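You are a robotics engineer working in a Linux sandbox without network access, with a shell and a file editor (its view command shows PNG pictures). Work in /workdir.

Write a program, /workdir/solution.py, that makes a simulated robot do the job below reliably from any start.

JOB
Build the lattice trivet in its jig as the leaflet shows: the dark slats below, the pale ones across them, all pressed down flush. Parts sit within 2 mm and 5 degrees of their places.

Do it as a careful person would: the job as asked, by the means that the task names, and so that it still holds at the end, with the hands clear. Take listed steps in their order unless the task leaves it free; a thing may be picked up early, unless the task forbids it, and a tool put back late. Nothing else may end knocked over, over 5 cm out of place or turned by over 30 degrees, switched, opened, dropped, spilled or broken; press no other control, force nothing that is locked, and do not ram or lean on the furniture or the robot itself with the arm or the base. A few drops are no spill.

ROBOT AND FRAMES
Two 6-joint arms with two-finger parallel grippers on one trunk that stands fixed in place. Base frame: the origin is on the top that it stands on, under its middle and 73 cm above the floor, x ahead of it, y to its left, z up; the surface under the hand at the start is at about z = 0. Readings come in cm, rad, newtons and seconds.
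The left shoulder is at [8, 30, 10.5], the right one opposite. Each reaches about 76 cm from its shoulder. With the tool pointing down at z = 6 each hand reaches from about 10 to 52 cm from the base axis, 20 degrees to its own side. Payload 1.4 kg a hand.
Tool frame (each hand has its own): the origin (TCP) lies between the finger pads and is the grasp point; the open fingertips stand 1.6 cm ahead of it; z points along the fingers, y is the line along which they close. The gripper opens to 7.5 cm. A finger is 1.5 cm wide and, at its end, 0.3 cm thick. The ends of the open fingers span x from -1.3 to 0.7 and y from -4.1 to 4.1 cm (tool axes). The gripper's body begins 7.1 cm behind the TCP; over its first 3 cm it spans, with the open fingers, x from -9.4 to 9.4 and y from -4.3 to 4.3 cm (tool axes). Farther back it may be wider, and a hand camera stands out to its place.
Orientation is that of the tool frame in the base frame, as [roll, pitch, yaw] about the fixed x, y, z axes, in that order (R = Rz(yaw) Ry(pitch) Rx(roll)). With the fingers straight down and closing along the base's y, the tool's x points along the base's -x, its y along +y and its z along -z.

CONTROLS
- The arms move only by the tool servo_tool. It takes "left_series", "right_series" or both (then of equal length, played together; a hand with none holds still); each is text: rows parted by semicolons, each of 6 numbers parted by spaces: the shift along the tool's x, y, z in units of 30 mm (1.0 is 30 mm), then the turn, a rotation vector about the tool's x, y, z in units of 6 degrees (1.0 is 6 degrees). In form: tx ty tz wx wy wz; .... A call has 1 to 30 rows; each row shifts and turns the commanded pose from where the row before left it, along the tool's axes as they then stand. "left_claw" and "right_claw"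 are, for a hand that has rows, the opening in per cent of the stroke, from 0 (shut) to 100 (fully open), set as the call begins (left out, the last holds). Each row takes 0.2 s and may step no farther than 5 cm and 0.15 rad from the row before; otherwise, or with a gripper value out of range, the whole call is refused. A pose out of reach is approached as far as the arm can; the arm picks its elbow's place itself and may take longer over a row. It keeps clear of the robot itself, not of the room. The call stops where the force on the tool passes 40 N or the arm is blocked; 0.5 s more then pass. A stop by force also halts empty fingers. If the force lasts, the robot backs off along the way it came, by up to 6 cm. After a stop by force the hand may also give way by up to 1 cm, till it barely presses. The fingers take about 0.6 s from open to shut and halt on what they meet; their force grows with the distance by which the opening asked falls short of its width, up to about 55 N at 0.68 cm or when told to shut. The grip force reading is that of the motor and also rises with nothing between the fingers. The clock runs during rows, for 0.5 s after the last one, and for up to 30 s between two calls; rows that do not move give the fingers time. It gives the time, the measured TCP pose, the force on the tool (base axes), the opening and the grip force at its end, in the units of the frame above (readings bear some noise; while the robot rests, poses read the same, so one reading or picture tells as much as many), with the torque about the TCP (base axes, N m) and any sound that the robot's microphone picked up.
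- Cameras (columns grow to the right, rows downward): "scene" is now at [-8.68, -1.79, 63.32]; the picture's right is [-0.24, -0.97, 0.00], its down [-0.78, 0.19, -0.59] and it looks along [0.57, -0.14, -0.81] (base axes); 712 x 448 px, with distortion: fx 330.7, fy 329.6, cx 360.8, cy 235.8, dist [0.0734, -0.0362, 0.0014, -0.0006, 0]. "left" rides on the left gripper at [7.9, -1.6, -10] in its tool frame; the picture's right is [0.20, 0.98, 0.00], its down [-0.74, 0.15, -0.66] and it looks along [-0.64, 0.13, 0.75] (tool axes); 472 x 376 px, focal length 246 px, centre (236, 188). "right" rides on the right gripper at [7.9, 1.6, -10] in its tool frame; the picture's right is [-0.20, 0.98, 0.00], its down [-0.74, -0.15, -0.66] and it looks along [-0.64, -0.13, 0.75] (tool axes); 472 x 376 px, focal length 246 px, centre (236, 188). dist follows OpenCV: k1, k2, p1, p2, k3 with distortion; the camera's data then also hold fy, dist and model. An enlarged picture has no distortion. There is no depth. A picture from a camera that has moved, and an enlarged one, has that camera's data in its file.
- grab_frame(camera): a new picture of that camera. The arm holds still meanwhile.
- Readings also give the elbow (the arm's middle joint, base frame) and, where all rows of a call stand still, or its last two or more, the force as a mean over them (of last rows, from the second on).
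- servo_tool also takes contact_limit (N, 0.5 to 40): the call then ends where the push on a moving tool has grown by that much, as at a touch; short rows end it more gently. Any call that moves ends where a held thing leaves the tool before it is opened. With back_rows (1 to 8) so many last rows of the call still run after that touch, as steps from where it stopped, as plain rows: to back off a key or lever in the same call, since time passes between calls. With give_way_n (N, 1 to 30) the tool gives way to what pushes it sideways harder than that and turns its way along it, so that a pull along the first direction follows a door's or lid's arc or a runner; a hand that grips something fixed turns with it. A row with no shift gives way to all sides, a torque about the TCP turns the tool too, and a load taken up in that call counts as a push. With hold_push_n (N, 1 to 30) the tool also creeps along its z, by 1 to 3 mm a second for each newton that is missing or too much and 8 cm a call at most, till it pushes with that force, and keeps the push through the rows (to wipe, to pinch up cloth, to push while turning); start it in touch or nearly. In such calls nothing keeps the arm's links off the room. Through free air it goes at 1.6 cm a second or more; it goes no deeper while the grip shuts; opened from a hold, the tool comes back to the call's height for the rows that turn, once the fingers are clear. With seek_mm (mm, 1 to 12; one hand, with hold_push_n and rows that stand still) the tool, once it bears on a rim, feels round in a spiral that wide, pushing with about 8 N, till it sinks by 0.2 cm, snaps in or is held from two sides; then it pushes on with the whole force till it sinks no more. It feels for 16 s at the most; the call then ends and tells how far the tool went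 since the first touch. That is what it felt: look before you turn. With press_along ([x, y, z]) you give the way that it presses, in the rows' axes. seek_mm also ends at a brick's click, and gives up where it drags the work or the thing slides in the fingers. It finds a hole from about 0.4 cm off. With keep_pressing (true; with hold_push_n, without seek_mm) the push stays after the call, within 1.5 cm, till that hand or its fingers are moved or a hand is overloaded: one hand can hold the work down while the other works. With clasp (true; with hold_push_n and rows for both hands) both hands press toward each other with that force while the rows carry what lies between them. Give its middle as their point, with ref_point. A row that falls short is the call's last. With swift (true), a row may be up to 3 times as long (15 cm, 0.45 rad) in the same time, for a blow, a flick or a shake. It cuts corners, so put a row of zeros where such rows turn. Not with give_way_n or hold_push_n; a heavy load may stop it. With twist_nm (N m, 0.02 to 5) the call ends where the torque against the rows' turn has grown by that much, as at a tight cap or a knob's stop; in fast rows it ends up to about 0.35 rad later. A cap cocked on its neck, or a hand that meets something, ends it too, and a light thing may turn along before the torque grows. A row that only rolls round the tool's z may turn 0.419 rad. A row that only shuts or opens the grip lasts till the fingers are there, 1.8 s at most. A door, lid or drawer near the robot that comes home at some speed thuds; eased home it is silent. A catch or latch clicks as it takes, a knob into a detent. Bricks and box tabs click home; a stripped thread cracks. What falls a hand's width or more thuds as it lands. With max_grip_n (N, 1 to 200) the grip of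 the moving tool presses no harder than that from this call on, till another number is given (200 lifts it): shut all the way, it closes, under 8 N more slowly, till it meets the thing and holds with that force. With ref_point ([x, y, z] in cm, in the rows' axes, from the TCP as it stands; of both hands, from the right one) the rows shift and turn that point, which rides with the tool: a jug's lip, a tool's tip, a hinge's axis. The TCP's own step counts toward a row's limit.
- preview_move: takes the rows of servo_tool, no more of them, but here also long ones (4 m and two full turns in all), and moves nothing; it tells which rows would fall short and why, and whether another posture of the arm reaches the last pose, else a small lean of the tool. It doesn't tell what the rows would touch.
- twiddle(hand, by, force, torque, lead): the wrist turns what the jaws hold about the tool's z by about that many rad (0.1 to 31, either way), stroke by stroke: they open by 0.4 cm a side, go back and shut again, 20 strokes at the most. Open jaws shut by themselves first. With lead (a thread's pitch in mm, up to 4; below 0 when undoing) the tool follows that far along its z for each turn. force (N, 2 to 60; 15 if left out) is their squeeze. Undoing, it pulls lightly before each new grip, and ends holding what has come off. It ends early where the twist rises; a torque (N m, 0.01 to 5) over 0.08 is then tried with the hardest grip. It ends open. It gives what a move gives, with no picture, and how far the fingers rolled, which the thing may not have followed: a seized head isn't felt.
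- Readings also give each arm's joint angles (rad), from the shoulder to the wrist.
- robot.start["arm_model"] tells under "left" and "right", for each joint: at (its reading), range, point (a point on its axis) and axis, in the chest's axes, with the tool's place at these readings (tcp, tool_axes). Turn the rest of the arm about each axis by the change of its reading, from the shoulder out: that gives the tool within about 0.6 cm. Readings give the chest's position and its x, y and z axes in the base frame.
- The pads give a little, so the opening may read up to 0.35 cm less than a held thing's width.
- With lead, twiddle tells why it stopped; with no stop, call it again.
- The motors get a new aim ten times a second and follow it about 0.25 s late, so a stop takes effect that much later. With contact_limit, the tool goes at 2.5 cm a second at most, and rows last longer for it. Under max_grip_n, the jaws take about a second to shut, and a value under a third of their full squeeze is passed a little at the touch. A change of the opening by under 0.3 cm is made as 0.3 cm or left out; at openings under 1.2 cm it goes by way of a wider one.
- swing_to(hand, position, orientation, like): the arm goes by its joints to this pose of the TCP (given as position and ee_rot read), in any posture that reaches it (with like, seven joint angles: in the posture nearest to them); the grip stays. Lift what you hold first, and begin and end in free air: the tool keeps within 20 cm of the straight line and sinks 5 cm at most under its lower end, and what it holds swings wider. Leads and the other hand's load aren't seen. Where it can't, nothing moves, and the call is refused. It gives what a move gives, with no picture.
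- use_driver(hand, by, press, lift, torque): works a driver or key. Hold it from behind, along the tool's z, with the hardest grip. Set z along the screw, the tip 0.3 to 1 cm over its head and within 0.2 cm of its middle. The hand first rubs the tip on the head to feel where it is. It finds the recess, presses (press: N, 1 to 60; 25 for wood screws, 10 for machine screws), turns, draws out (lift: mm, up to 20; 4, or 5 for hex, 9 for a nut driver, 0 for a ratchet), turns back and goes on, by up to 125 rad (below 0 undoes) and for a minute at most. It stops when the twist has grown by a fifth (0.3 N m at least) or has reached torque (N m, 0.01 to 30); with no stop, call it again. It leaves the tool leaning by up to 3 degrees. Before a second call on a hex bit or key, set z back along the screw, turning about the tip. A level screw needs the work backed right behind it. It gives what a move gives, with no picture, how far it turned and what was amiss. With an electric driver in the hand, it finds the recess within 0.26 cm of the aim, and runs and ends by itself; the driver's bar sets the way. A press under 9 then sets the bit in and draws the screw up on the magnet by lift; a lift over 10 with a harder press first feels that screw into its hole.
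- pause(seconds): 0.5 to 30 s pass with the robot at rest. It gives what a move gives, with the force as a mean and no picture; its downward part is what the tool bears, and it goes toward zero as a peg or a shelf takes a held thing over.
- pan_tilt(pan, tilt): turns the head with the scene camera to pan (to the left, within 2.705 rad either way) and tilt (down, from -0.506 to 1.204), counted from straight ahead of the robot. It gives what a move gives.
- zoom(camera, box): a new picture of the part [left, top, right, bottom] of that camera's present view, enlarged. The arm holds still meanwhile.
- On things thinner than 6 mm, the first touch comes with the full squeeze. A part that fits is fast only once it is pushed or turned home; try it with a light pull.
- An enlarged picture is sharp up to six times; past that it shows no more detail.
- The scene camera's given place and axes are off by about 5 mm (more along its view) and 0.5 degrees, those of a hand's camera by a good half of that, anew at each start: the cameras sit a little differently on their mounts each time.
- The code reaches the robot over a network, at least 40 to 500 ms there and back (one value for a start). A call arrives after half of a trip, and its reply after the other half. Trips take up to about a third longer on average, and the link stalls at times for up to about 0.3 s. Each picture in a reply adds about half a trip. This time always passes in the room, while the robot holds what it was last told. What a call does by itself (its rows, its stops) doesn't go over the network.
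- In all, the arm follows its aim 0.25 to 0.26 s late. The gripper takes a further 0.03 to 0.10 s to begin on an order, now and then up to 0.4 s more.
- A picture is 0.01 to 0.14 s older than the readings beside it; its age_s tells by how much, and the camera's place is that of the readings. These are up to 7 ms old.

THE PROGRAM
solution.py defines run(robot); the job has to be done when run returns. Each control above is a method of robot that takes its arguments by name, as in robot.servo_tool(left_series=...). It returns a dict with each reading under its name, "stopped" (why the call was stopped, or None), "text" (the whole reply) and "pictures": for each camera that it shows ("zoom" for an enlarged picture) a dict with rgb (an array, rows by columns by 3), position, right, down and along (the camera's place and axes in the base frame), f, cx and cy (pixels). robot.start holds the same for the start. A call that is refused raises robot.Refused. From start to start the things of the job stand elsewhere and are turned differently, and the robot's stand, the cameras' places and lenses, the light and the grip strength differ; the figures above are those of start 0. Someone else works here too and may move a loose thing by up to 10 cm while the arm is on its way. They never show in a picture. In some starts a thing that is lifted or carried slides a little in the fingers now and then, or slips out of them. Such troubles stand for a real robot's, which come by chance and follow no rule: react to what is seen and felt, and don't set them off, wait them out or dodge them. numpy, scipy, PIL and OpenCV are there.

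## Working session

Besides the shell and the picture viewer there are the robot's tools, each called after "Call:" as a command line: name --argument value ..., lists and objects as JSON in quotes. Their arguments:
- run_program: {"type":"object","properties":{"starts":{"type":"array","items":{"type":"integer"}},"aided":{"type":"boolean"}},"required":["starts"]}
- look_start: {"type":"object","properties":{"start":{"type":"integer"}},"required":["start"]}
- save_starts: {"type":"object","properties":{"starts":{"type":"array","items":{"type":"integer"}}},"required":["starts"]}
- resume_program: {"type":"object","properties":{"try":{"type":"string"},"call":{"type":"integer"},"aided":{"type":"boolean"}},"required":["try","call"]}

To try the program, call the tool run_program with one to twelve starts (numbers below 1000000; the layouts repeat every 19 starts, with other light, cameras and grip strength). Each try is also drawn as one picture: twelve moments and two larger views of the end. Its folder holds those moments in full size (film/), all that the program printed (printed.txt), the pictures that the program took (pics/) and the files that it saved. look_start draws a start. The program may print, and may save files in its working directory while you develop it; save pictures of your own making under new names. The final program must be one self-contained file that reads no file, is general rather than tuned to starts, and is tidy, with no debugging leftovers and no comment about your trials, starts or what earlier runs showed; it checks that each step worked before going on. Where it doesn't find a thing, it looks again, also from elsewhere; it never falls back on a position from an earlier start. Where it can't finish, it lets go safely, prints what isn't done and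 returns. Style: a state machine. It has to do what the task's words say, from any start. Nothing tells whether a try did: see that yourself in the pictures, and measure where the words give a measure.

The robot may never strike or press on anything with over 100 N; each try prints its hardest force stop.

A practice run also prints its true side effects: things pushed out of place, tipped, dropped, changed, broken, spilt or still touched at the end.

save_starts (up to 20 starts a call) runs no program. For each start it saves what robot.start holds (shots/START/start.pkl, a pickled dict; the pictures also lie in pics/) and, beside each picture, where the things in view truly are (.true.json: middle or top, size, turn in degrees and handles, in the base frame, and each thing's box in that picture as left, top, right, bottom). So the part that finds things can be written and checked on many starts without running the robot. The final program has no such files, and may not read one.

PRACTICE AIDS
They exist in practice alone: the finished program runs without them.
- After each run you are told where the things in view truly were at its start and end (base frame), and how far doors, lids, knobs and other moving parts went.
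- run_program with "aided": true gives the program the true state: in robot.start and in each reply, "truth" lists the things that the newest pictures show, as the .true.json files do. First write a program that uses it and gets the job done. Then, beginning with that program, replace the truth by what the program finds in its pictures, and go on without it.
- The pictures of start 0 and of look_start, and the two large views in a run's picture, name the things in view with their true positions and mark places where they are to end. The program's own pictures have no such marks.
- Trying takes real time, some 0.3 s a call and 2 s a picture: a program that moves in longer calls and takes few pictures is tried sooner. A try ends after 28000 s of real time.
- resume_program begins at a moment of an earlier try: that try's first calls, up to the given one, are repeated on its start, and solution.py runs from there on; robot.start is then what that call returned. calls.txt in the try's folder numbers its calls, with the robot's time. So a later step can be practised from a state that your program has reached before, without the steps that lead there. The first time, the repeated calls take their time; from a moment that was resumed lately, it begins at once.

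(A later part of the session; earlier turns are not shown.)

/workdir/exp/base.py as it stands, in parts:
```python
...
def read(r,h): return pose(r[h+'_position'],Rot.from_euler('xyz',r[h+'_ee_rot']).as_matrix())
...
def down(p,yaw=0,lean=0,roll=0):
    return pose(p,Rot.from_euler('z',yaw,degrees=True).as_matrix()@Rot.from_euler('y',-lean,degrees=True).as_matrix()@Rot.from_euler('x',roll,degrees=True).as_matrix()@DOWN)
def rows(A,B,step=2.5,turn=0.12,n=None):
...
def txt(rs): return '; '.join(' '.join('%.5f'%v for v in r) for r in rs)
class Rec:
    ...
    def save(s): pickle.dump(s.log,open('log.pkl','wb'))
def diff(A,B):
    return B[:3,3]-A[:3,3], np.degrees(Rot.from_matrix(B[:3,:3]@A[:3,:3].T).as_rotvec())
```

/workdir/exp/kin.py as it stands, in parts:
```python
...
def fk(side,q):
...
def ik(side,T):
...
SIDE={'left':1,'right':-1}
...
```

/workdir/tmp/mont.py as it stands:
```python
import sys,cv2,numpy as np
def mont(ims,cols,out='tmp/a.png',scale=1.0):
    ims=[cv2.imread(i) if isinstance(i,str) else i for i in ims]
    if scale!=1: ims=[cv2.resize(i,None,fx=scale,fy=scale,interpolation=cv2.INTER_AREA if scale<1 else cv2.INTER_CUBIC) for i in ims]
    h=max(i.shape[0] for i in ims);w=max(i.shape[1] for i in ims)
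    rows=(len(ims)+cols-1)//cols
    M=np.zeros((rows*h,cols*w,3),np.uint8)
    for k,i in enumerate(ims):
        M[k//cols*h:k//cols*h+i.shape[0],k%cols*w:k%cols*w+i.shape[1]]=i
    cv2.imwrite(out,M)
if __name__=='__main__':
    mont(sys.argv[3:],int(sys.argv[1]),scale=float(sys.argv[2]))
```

View /workdir/tmp/b.png

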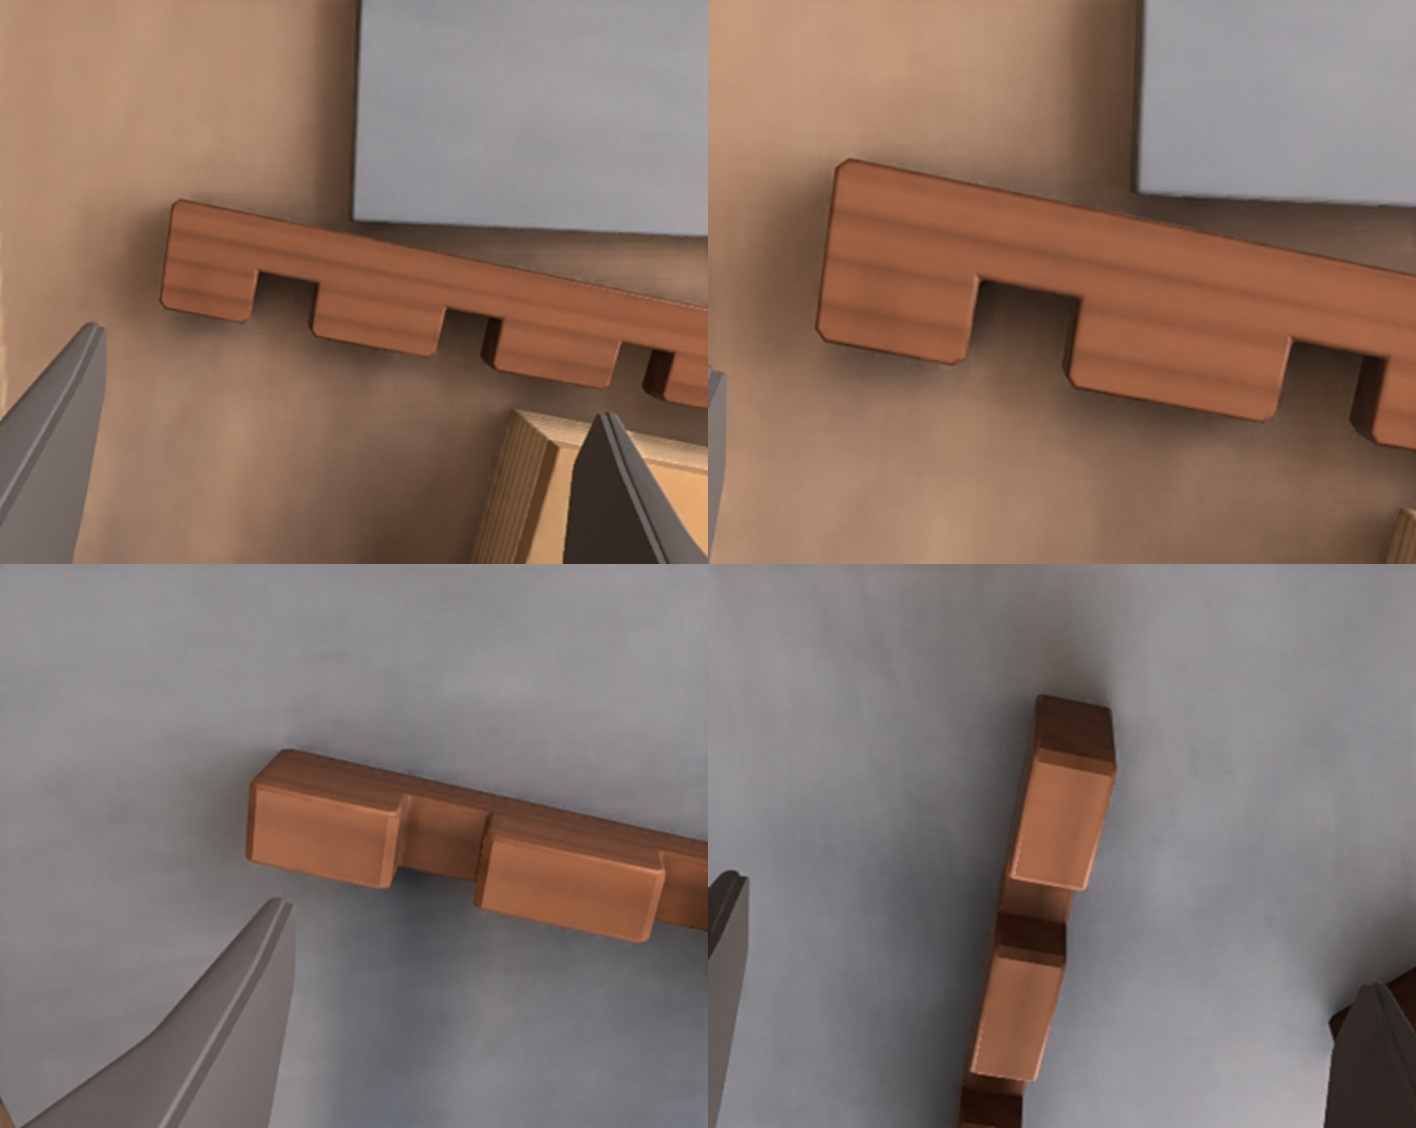

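View /workdir/tmp/a.png

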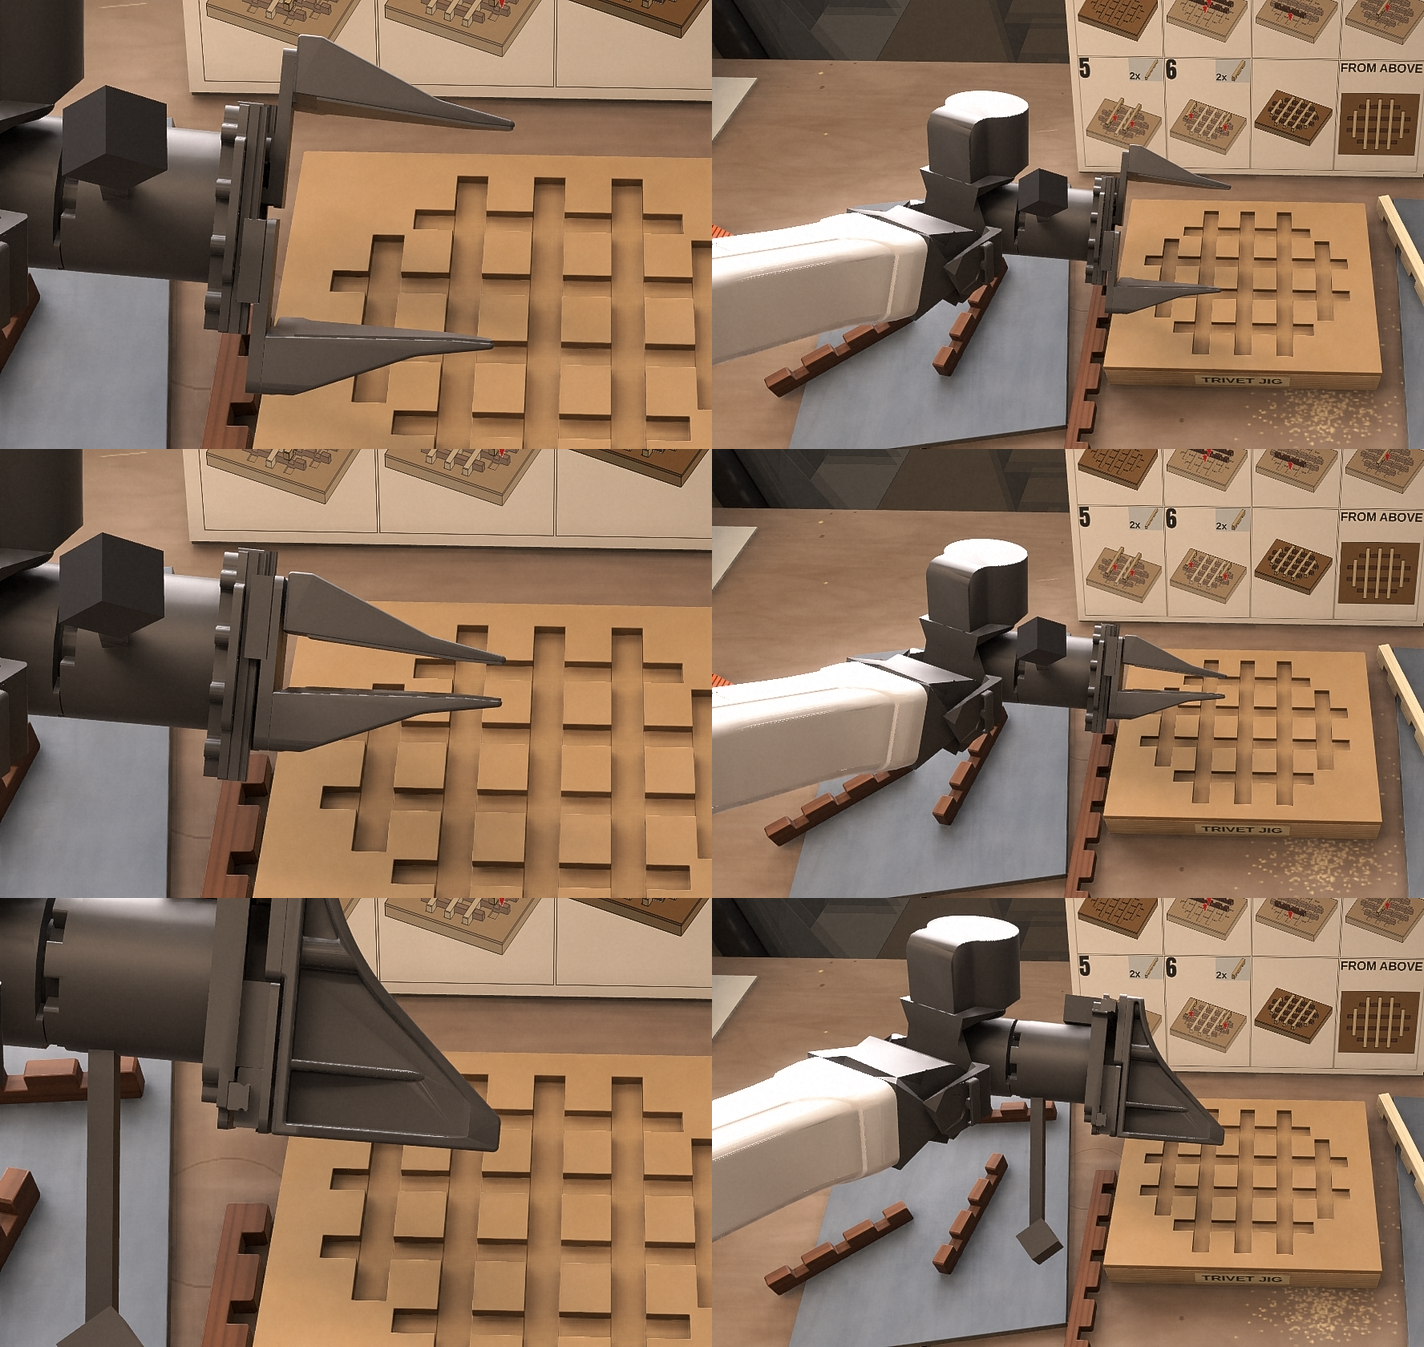

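```bash
cd /workdir; cat > exp/e4.py <<'EOF'
def run(robot):
    R=Rec(robot)
    cmds={h:read(R.start,h) for h in ('left','right')}
    def plan(h,T,n=None):
        s=SIDE[h];a=ik(s,cmds[h]);b=ik(s,T)
        n=n or int(max(abs(b-a).max()/.06,np.linalg.norm(T[:3,3]-cmds[h][:3,3])/2.5,1))+1
        P=[fk(s,a+(b-a)*t) for t in np.linspace(0,1,n+1)]
        cmds[h]=T
        return [rows(A,B,n=1)[0] for A,B in zip(P,P[1:])]
    def go(h,T,**k):
        rs=plan(h,T)+[[0]*6]
        for i in range(0,len(rs),30):
            r=R.servo_tool(**{h+'_series':txt(rs[i:i+30])},**k)
            m=[l for l in r['text'].split('\n') if 'reach' in l or 'short' in l]
            if m or r['stopped']: print(h,m,r['stopped']); cmds[h]=read(r,h)
        return r
    r=R.servo_tool(**{h+'_series':txt(plan(h,fk(SIDE[h],np.array([-1.7,.15,1.45,1.4,np.pi/2,0])),30)) for h in SIDE})
    for h in SIDE: print(diff(cmds[h],read(r,h)),r['stopped'])
    R.pan_tilt(pan=0.05,tilt=0.97)
    sc=R.grab_frame(camera='scene')['pictures']['scene']
    for x in (60,210,360,510):
        for y in (100,220):
            R.zoom(camera='scene',box=[x-20,y,x+180,y+126])
    truth=R.log[-1][2]['truth']
    truth=[r for n,k,r in R.log if n=='grab_frame'][-1]['truth']
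    J=[t for t in truth if t['name']=='trivet jig'][0]['centre']
    for h,s in SIDE.items():
        def near(p,yaw):
            best=None
            for y in (yaw,yaw+180):
                for lean in (0,10,20,30):
                    T=down(p,y,lean);q=ik(s,T)
                    if q is not None and abs(q[3])<1.48 and abs(q[5])<1.9 and .3<q[2]<2.9 and q[1]>-1.3:
                        c=lean+10*abs(q[5])
                        if best is None or c<best[0]: best=(c,T)
            return best and best[1]
        for yaw in (-45*s,-100*s):
            T=near([J[0]-3,J[1]+3*s,13],yaw)
            if T is not None: go(h,T); R.grab_frame(camera=h)
        for t in truth:
            if t['name'].endswith('slat') and ('walnut' in t['name'])==(s>0):
                T=near(t['centre'][:2]+[10],t['yaw'])
                if T is not None: go(h,T); R.grab_frame(camera=h)
        go(h,fk(s,np.array([-.7,.15,1.45,1.4,np.pi/2,0])))
    R.save()
EOF
cat exp/base.py exp/kin.py exp/vis.py exp/e4.py > solution.py
```

```text
(no output)
```

Call:
run_program --starts '[19,20,21,22]' --aided true

```text
start 19: the program ran to its end; ended at 75 s after 41 calls; force stops 0; side effects: none; picture: runs/007_start19/film.png
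truly, at the start (base frame, cm): trivet jig middle [42.2, -8.3, 2.0], turned 83.0 degrees; long walnut slat middle [36.0, 27.0, 2.0], turned -9.0 degrees; long walnut slat middle [37.2, 13.4, 2.0], turned 168.0 degrees; short walnut slat middle [38.5, 21.3, 2.0], turned -23.0 degrees; short walnut slat middle [44.1, 33.9, 2.0], turned 144.0 degrees; long maple slat middle [33.2, -22.8, 1.1], turned 173.0 degrees; long maple slat middle [40.1, -38.6, 2.0], turned 1.0 degrees; long maple slat middle [47.1, -44.2, 2.0], turned 0.0 degrees; short maple slat middle [38.5, -33.8, 2.0], turned -1.0 degrees; short maple slat middle [42.0, -52.2, 1.8], turned -152.0 degrees; dark slat board middle [37.6, 23.8, 0.5], turned -97.0 degrees; pale slat board middle [40.1, -38.6, 0.5], turned -90.0 degrees; orange featherboard middle [38.4, 51.0, 0.7], turned 1.0 degrees; new featherboard middle [38.4, 60.5, 0.7], turned -4.0 degrees; trivet leaflet middle [67.3, -7.4, 13.3], turned -90.0 degrees
truly, at the end (base frame, cm): trivet jig middle [42.2, -8.3, 2.0], turned 83.0 degrees; long walnut slat middle [36.0, 27.0, 2.0], turned -9.0 degrees; long walnut slat middle [37.2, 13.4, 2.0], turned 168.0 degrees; short walnut slat middle [38.5, 21.3, 2.0], turned -23.0 degrees; short walnut slat middle [44.1, 33.9, 2.0], turned 144.0 degrees; long maple slat middle [33.2, -22.8, 1.1], turned 173.0 degrees; long maple slat middle [40.1, -38.6, 2.0], turned 1.0 degrees; long maple slat middle [47.1, -44.2, 2.0], turned 0.0 degrees; short maple slat middle [38.5, -33.8, 2.0], turned -1.0 degrees; short maple slat middle [42.0, -52.2, 1.8], turned -152.0 degrees; orange featherboard middle [38.4, 51.0, 0.7], turned 1.0 degrees; new featherboard middle [38.4, 60.5, 0.7], turned -4.0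 degrees; pale slat board middle [40.1, -38.6, 0.5], turned -90.0 degrees; dark slat board middle [37.6, 23.8, 0.5], turned -97.0 degrees; broken featherboard middle [51.0, 82.1, 0.7], turned -90.0 degrees
(array([ 0.079,  0.223, -0.165]), array([-0.42 , -0.145, -0.208])) None
(array([ 0.089,  0.007, -0.115]), array([0.038, 0.029, 0.305])) None

start 20: the program ran to its end; ended at 80 s after 42 calls; force stops 0; side effects: none; picture: runs/007_start20/film.png
truly, at the start (base frame, cm): trivet jig middle [35.0, 2.0, 2.0], turned -90.0 degrees; long walnut slat middle [44.1, 34.5, 2.0], turned -85.0 degrees; long walnut slat middle [26.9, 17.0, 0.6], turned 1.0 degrees; short walnut slat middle [31.3, 29.7, 2.0], turned -11.0 degrees; short walnut slat middle [26.9, 41.4, 2.0], turned 131.0 degrees; long maple slat middle [39.1, -15.7, 2.0], turned -164.0 degrees; long maple slat middle [33.0, -26.6, 2.0], turned -2.0 degrees; long maple slat middle [31.9, -31.3, 2.0], turned -3.0 degrees; short maple slat middle [31.6, -21.7, 2.0], turned -4.0 degrees; short maple slat middle [30.4, -40.2, 0.6], turned 176.0 degrees; dark slat board middle [33.2, 33.2, 0.5], turned -80.0 degrees; pale slat board middle [33.0, -26.6, 0.5], turned -93.0 degrees; orange featherboard middle [33.4, 61.0, 0.7], turned 1.0 degrees; trivet leaflet middle [62.5, 2.0, 13.3], turned -90.0 degrees; new featherboard middle [33.4, 70.5, 0.7], turned -4.0 degrees
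truly, at the end (base frame, cm): trivet jig middle [35.0, 2.0, 2.0], turned -90.0 degrees; long walnut slat middle [44.1, 34.5, 2.0], turned -85.0 degrees; long walnut slat middle [26.9, 17.0, 0.6], turned 1.0 degrees; short walnut slat middle [31.3, 29.7, 2.0], turned -11.0 degrees; short walnut slat middle [26.9, 41.4, 2.0], turned 131.0 degrees; long maple slat middle [39.1, -15.7, 2.0], turned -164.0 degrees; long maple slat middle [33.0, -26.6, 2.0], turned -2.0 degrees; long maple slat middle [31.9, -31.3, 2.0], turned -3.0 degrees; short maple slat middle [31.6, -21.7, 2.0], turned -4.0 degrees; short maple slat middle [30.4, -40.2, 0.6], turned 176.0 degrees; orange featherboard middle [33.4, 61.0, 0.7], turned 1.0 degrees; dark slat board middle [33.2, 33.2, 0.5], turned -80.0 degrees; pale slat board middle [33.0, -26.6, 0.5], turned -93.0 degrees; black star knob middle [23.5, 80.5, 1.4], turned 90.0 degrees; black star knob middle [23.5, 88.5, 1.4], turned 90.0 degrees
(array([-0.011,  0.033, -0.035]), array([-0.038,  0.029, -0.076])) None
(array([-0.031, -0.073, -0.125]), array([ 0.436, -0.022,  0.076])) None

start 21: the program ran to its end; ended at 75 s after 41 calls; force stops 0; side effects: none; picture: runs/007_start21/film.png
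truly, at the start (base frame, cm): trivet jig middle [35.5, 11.3, 2.0], turned -76.0 degrees; long walnut slat middle [40.6, 46.8, 2.0], turned 11.0 degrees; long walnut slat middle [37.2, 33.7, 2.0], turned -7.0 degrees; short walnut slat middle [39.2, 37.0, 2.0], turned 166.0 degrees; short walnut slat middle [36.2, 56.9, 0.6], turned -6.0 degrees; long maple slat middle [40.3, -9.5, 2.0], turned 0.0 degrees; long maple slat middle [39.1, -19.1, 2.0], turned -1.0 degrees; long maple slat middle [38.2, -23.9, 2.0], turned -2.0 degrees; short maple slat middle [37.7, -14.2, 2.0], turned -3.0 degrees; short maple slat middle [36.7, -32.1, 1.9], turned -140.0 degrees; pale slat board middle [39.1, -19.1, 0.5], turned -92.0 degrees; dark slat board middle [39.2, 42.2, 0.5], turned -97.0 degrees; trivet leaflet middle [67.5, 12.0, 13.3], turned -90.0 degrees; orange featherboard middle [38.4, 71.0, 0.7], turned 1.0 degrees
truly, at the end (base frame, cm): trivet jig middle [35.5, 11.3, 2.0], turned -76.0 degrees; long walnut slat middle [40.6, 46.8, 2.0], turned 11.0 degrees; long walnut slat middle [37.2, 33.7, 2.0], turned -7.0 degrees; short walnut slat middle [39.2, 37.0, 2.0], turned 166.0 degrees; short walnut slat middle [36.2, 56.9, 0.6], turned -6.0 degrees; long maple slat middle [40.3, -9.5, 2.0], turned 0.0 degrees; long maple slat middle [39.1, -19.1, 2.0], turned -1.0 degrees; long maple slat middle [38.2, -23.9, 2.0], turned -2.0 degrees; short maple slat middle [37.7, -14.2, 2.0], turned -3.0 degrees; short maple slat middle [36.7, -32.1, 1.9], turned -140.0 degrees; dark slat board middle [39.2, 42.2, 0.5], turned -97.0 degrees; orange featherboard middle [38.4, 71.0, 0.7], turned 1.0 degrees; pale slat board middle [39.1, -19.1, 0.5], turned -92.0 degrees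; new featherboard middle [38.4, 80.5, 0.7], turned -4.0 degrees
(array([0.009, 0.083, 0.105]), array([ 0.084, -0.023, -0.085])) None
(array([-0.031,  0.037,  0.055]), array([0.208, 0.007, 0.019])) None

start 22: the program ran to its end; ended at 86 s after 41 calls; force stops 0; side effects: none; picture: runs/007_start22/film.png
truly, at the start (base frame, cm): trivet jig middle [34.5, -7.1, 2.0], turned 92.0 degrees; long walnut slat middle [32.9, 24.9, 2.0], turned 1.0 degrees; long walnut slat middle [32.3, 19.6, 2.0], turned -169.0 degrees; short walnut slat middle [45.0, 33.1, 2.0], turned -88.0 degrees; short walnut slat middle [33.9, 30.5, 2.0], turned -16.0 degrees; long maple slat middle [40.7, -26.6, 2.0], turned 1.0 degrees; long maple slat middle [39.7, -36.2, 2.0], turned 0.0 degrees; long maple slat middle [33.8, -41.1, 2.0], turned 0.0 degrees; short maple slat middle [38.2, -31.4, 2.0], turned -2.0 degrees; short maple slat middle [40.5, -49.0, 2.0], turned -85.0 degrees; pale slat board middle [39.7, -36.2, 0.5], turned -91.0 degrees; dark slat board middle [35.1, 22.0, 0.5], turned -87.0 degrees; orange featherboard middle [38.4, 51.0, 0.7], turned 1.0 degrees; new featherboard middle [38.4, 60.5, 0.7], turned -4.0 degrees; trivet leaflet middle [66.7, -6.0, 13.3], turned -90.0 degrees; black star knob middle [28.5, 70.5, 1.4], turned 90.0 degrees
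truly, at the end (base frame, cm): trivet jig middle [34.5, -7.1, 2.0], turned 92.0 degrees; long walnut slat middle [32.9, 24.9, 2.0], turned 1.0 degrees; long walnut slat middle [32.3, 19.6, 2.0], turned -169.0 degrees; short walnut slat middle [45.0, 33.1, 2.0], turned -88.0 degrees; short walnut slat middle [33.9, 30.5, 2.0], turned -16.0 degrees; long maple slat middle [40.7, -26.6, 2.0], turned 1.0 degrees; long maple slat middle [39.7, -36.2, 2.0], turned 0.0 degrees; long maple slat middle [33.8, -41.1, 2.0], turned 0.0 degrees; short maple slat middle [38.2, -31.4, 2.0], turned -2.0 degrees; short maple slat middle [40.5, -49.0, 2.0], turned -85.0 degrees; orange featherboard middle [38.4, 51.0, 0.7], turned 1.0 degrees; new featherboard middle [38.4, 60.5, 0.7], turned -4.0 degrees; pale slat board middle [39.7, -36.2, 0.5], turned -91.0 degrees; dark slat board middle [35.1, 22.0, 0.5], turned -87.0 degrees; broken featherboard middle [51.0, 82.1, 0.7], turned -90.0 degrees
(array([ 0.009,  0.173, -0.125]), array([-0.008, -0.206, -0.224])) None
(array([ 0.069, -0.023, -0.135]), array([ 0.363, -0.138,  0.208])) None
```

```bash
cd /workdir; ls runs; ls runs/007_start19/pics; python3 tmp/mont.py 2 1 runs/007_start*/pics/*[1-9]_scene.png
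```

```text
002_start1
003_start1
004_start1
005_start1
005_start4
006_start1
007_start19
007_start20
007_start21
007_start22
000_left.json
000_left.png
000_right.json
000_right.png
000_scene.json
000_scene.png
004_scene.json
004_scene.png
005_zoom.json
005_zoom.png
006_zoom.json
006_zoom.png
007_zoom.json
007_zoom.png
008_zoom.json
008_zoom.png
009_zoom.json
009_zoom.png
010_zoom.json
010_zoom.png
011_zoom.json
011_zoom.png
012_zoom.json
012_zoom.png
016_left.json
016_left.png
019_left.json
019_left.png
021_left.json
021_left.png
024_left.json
024_left.png
026_left.json
026_left.png
029_left.json
029_left.png
034_right.json
034_right.png
037_right.json
037_right.png
040_right.json
040_right.png
042_right.json
042_right.png
045_right.json
045_right.png
047_right.json
047_right.png
050_right.json
050_right.png
```

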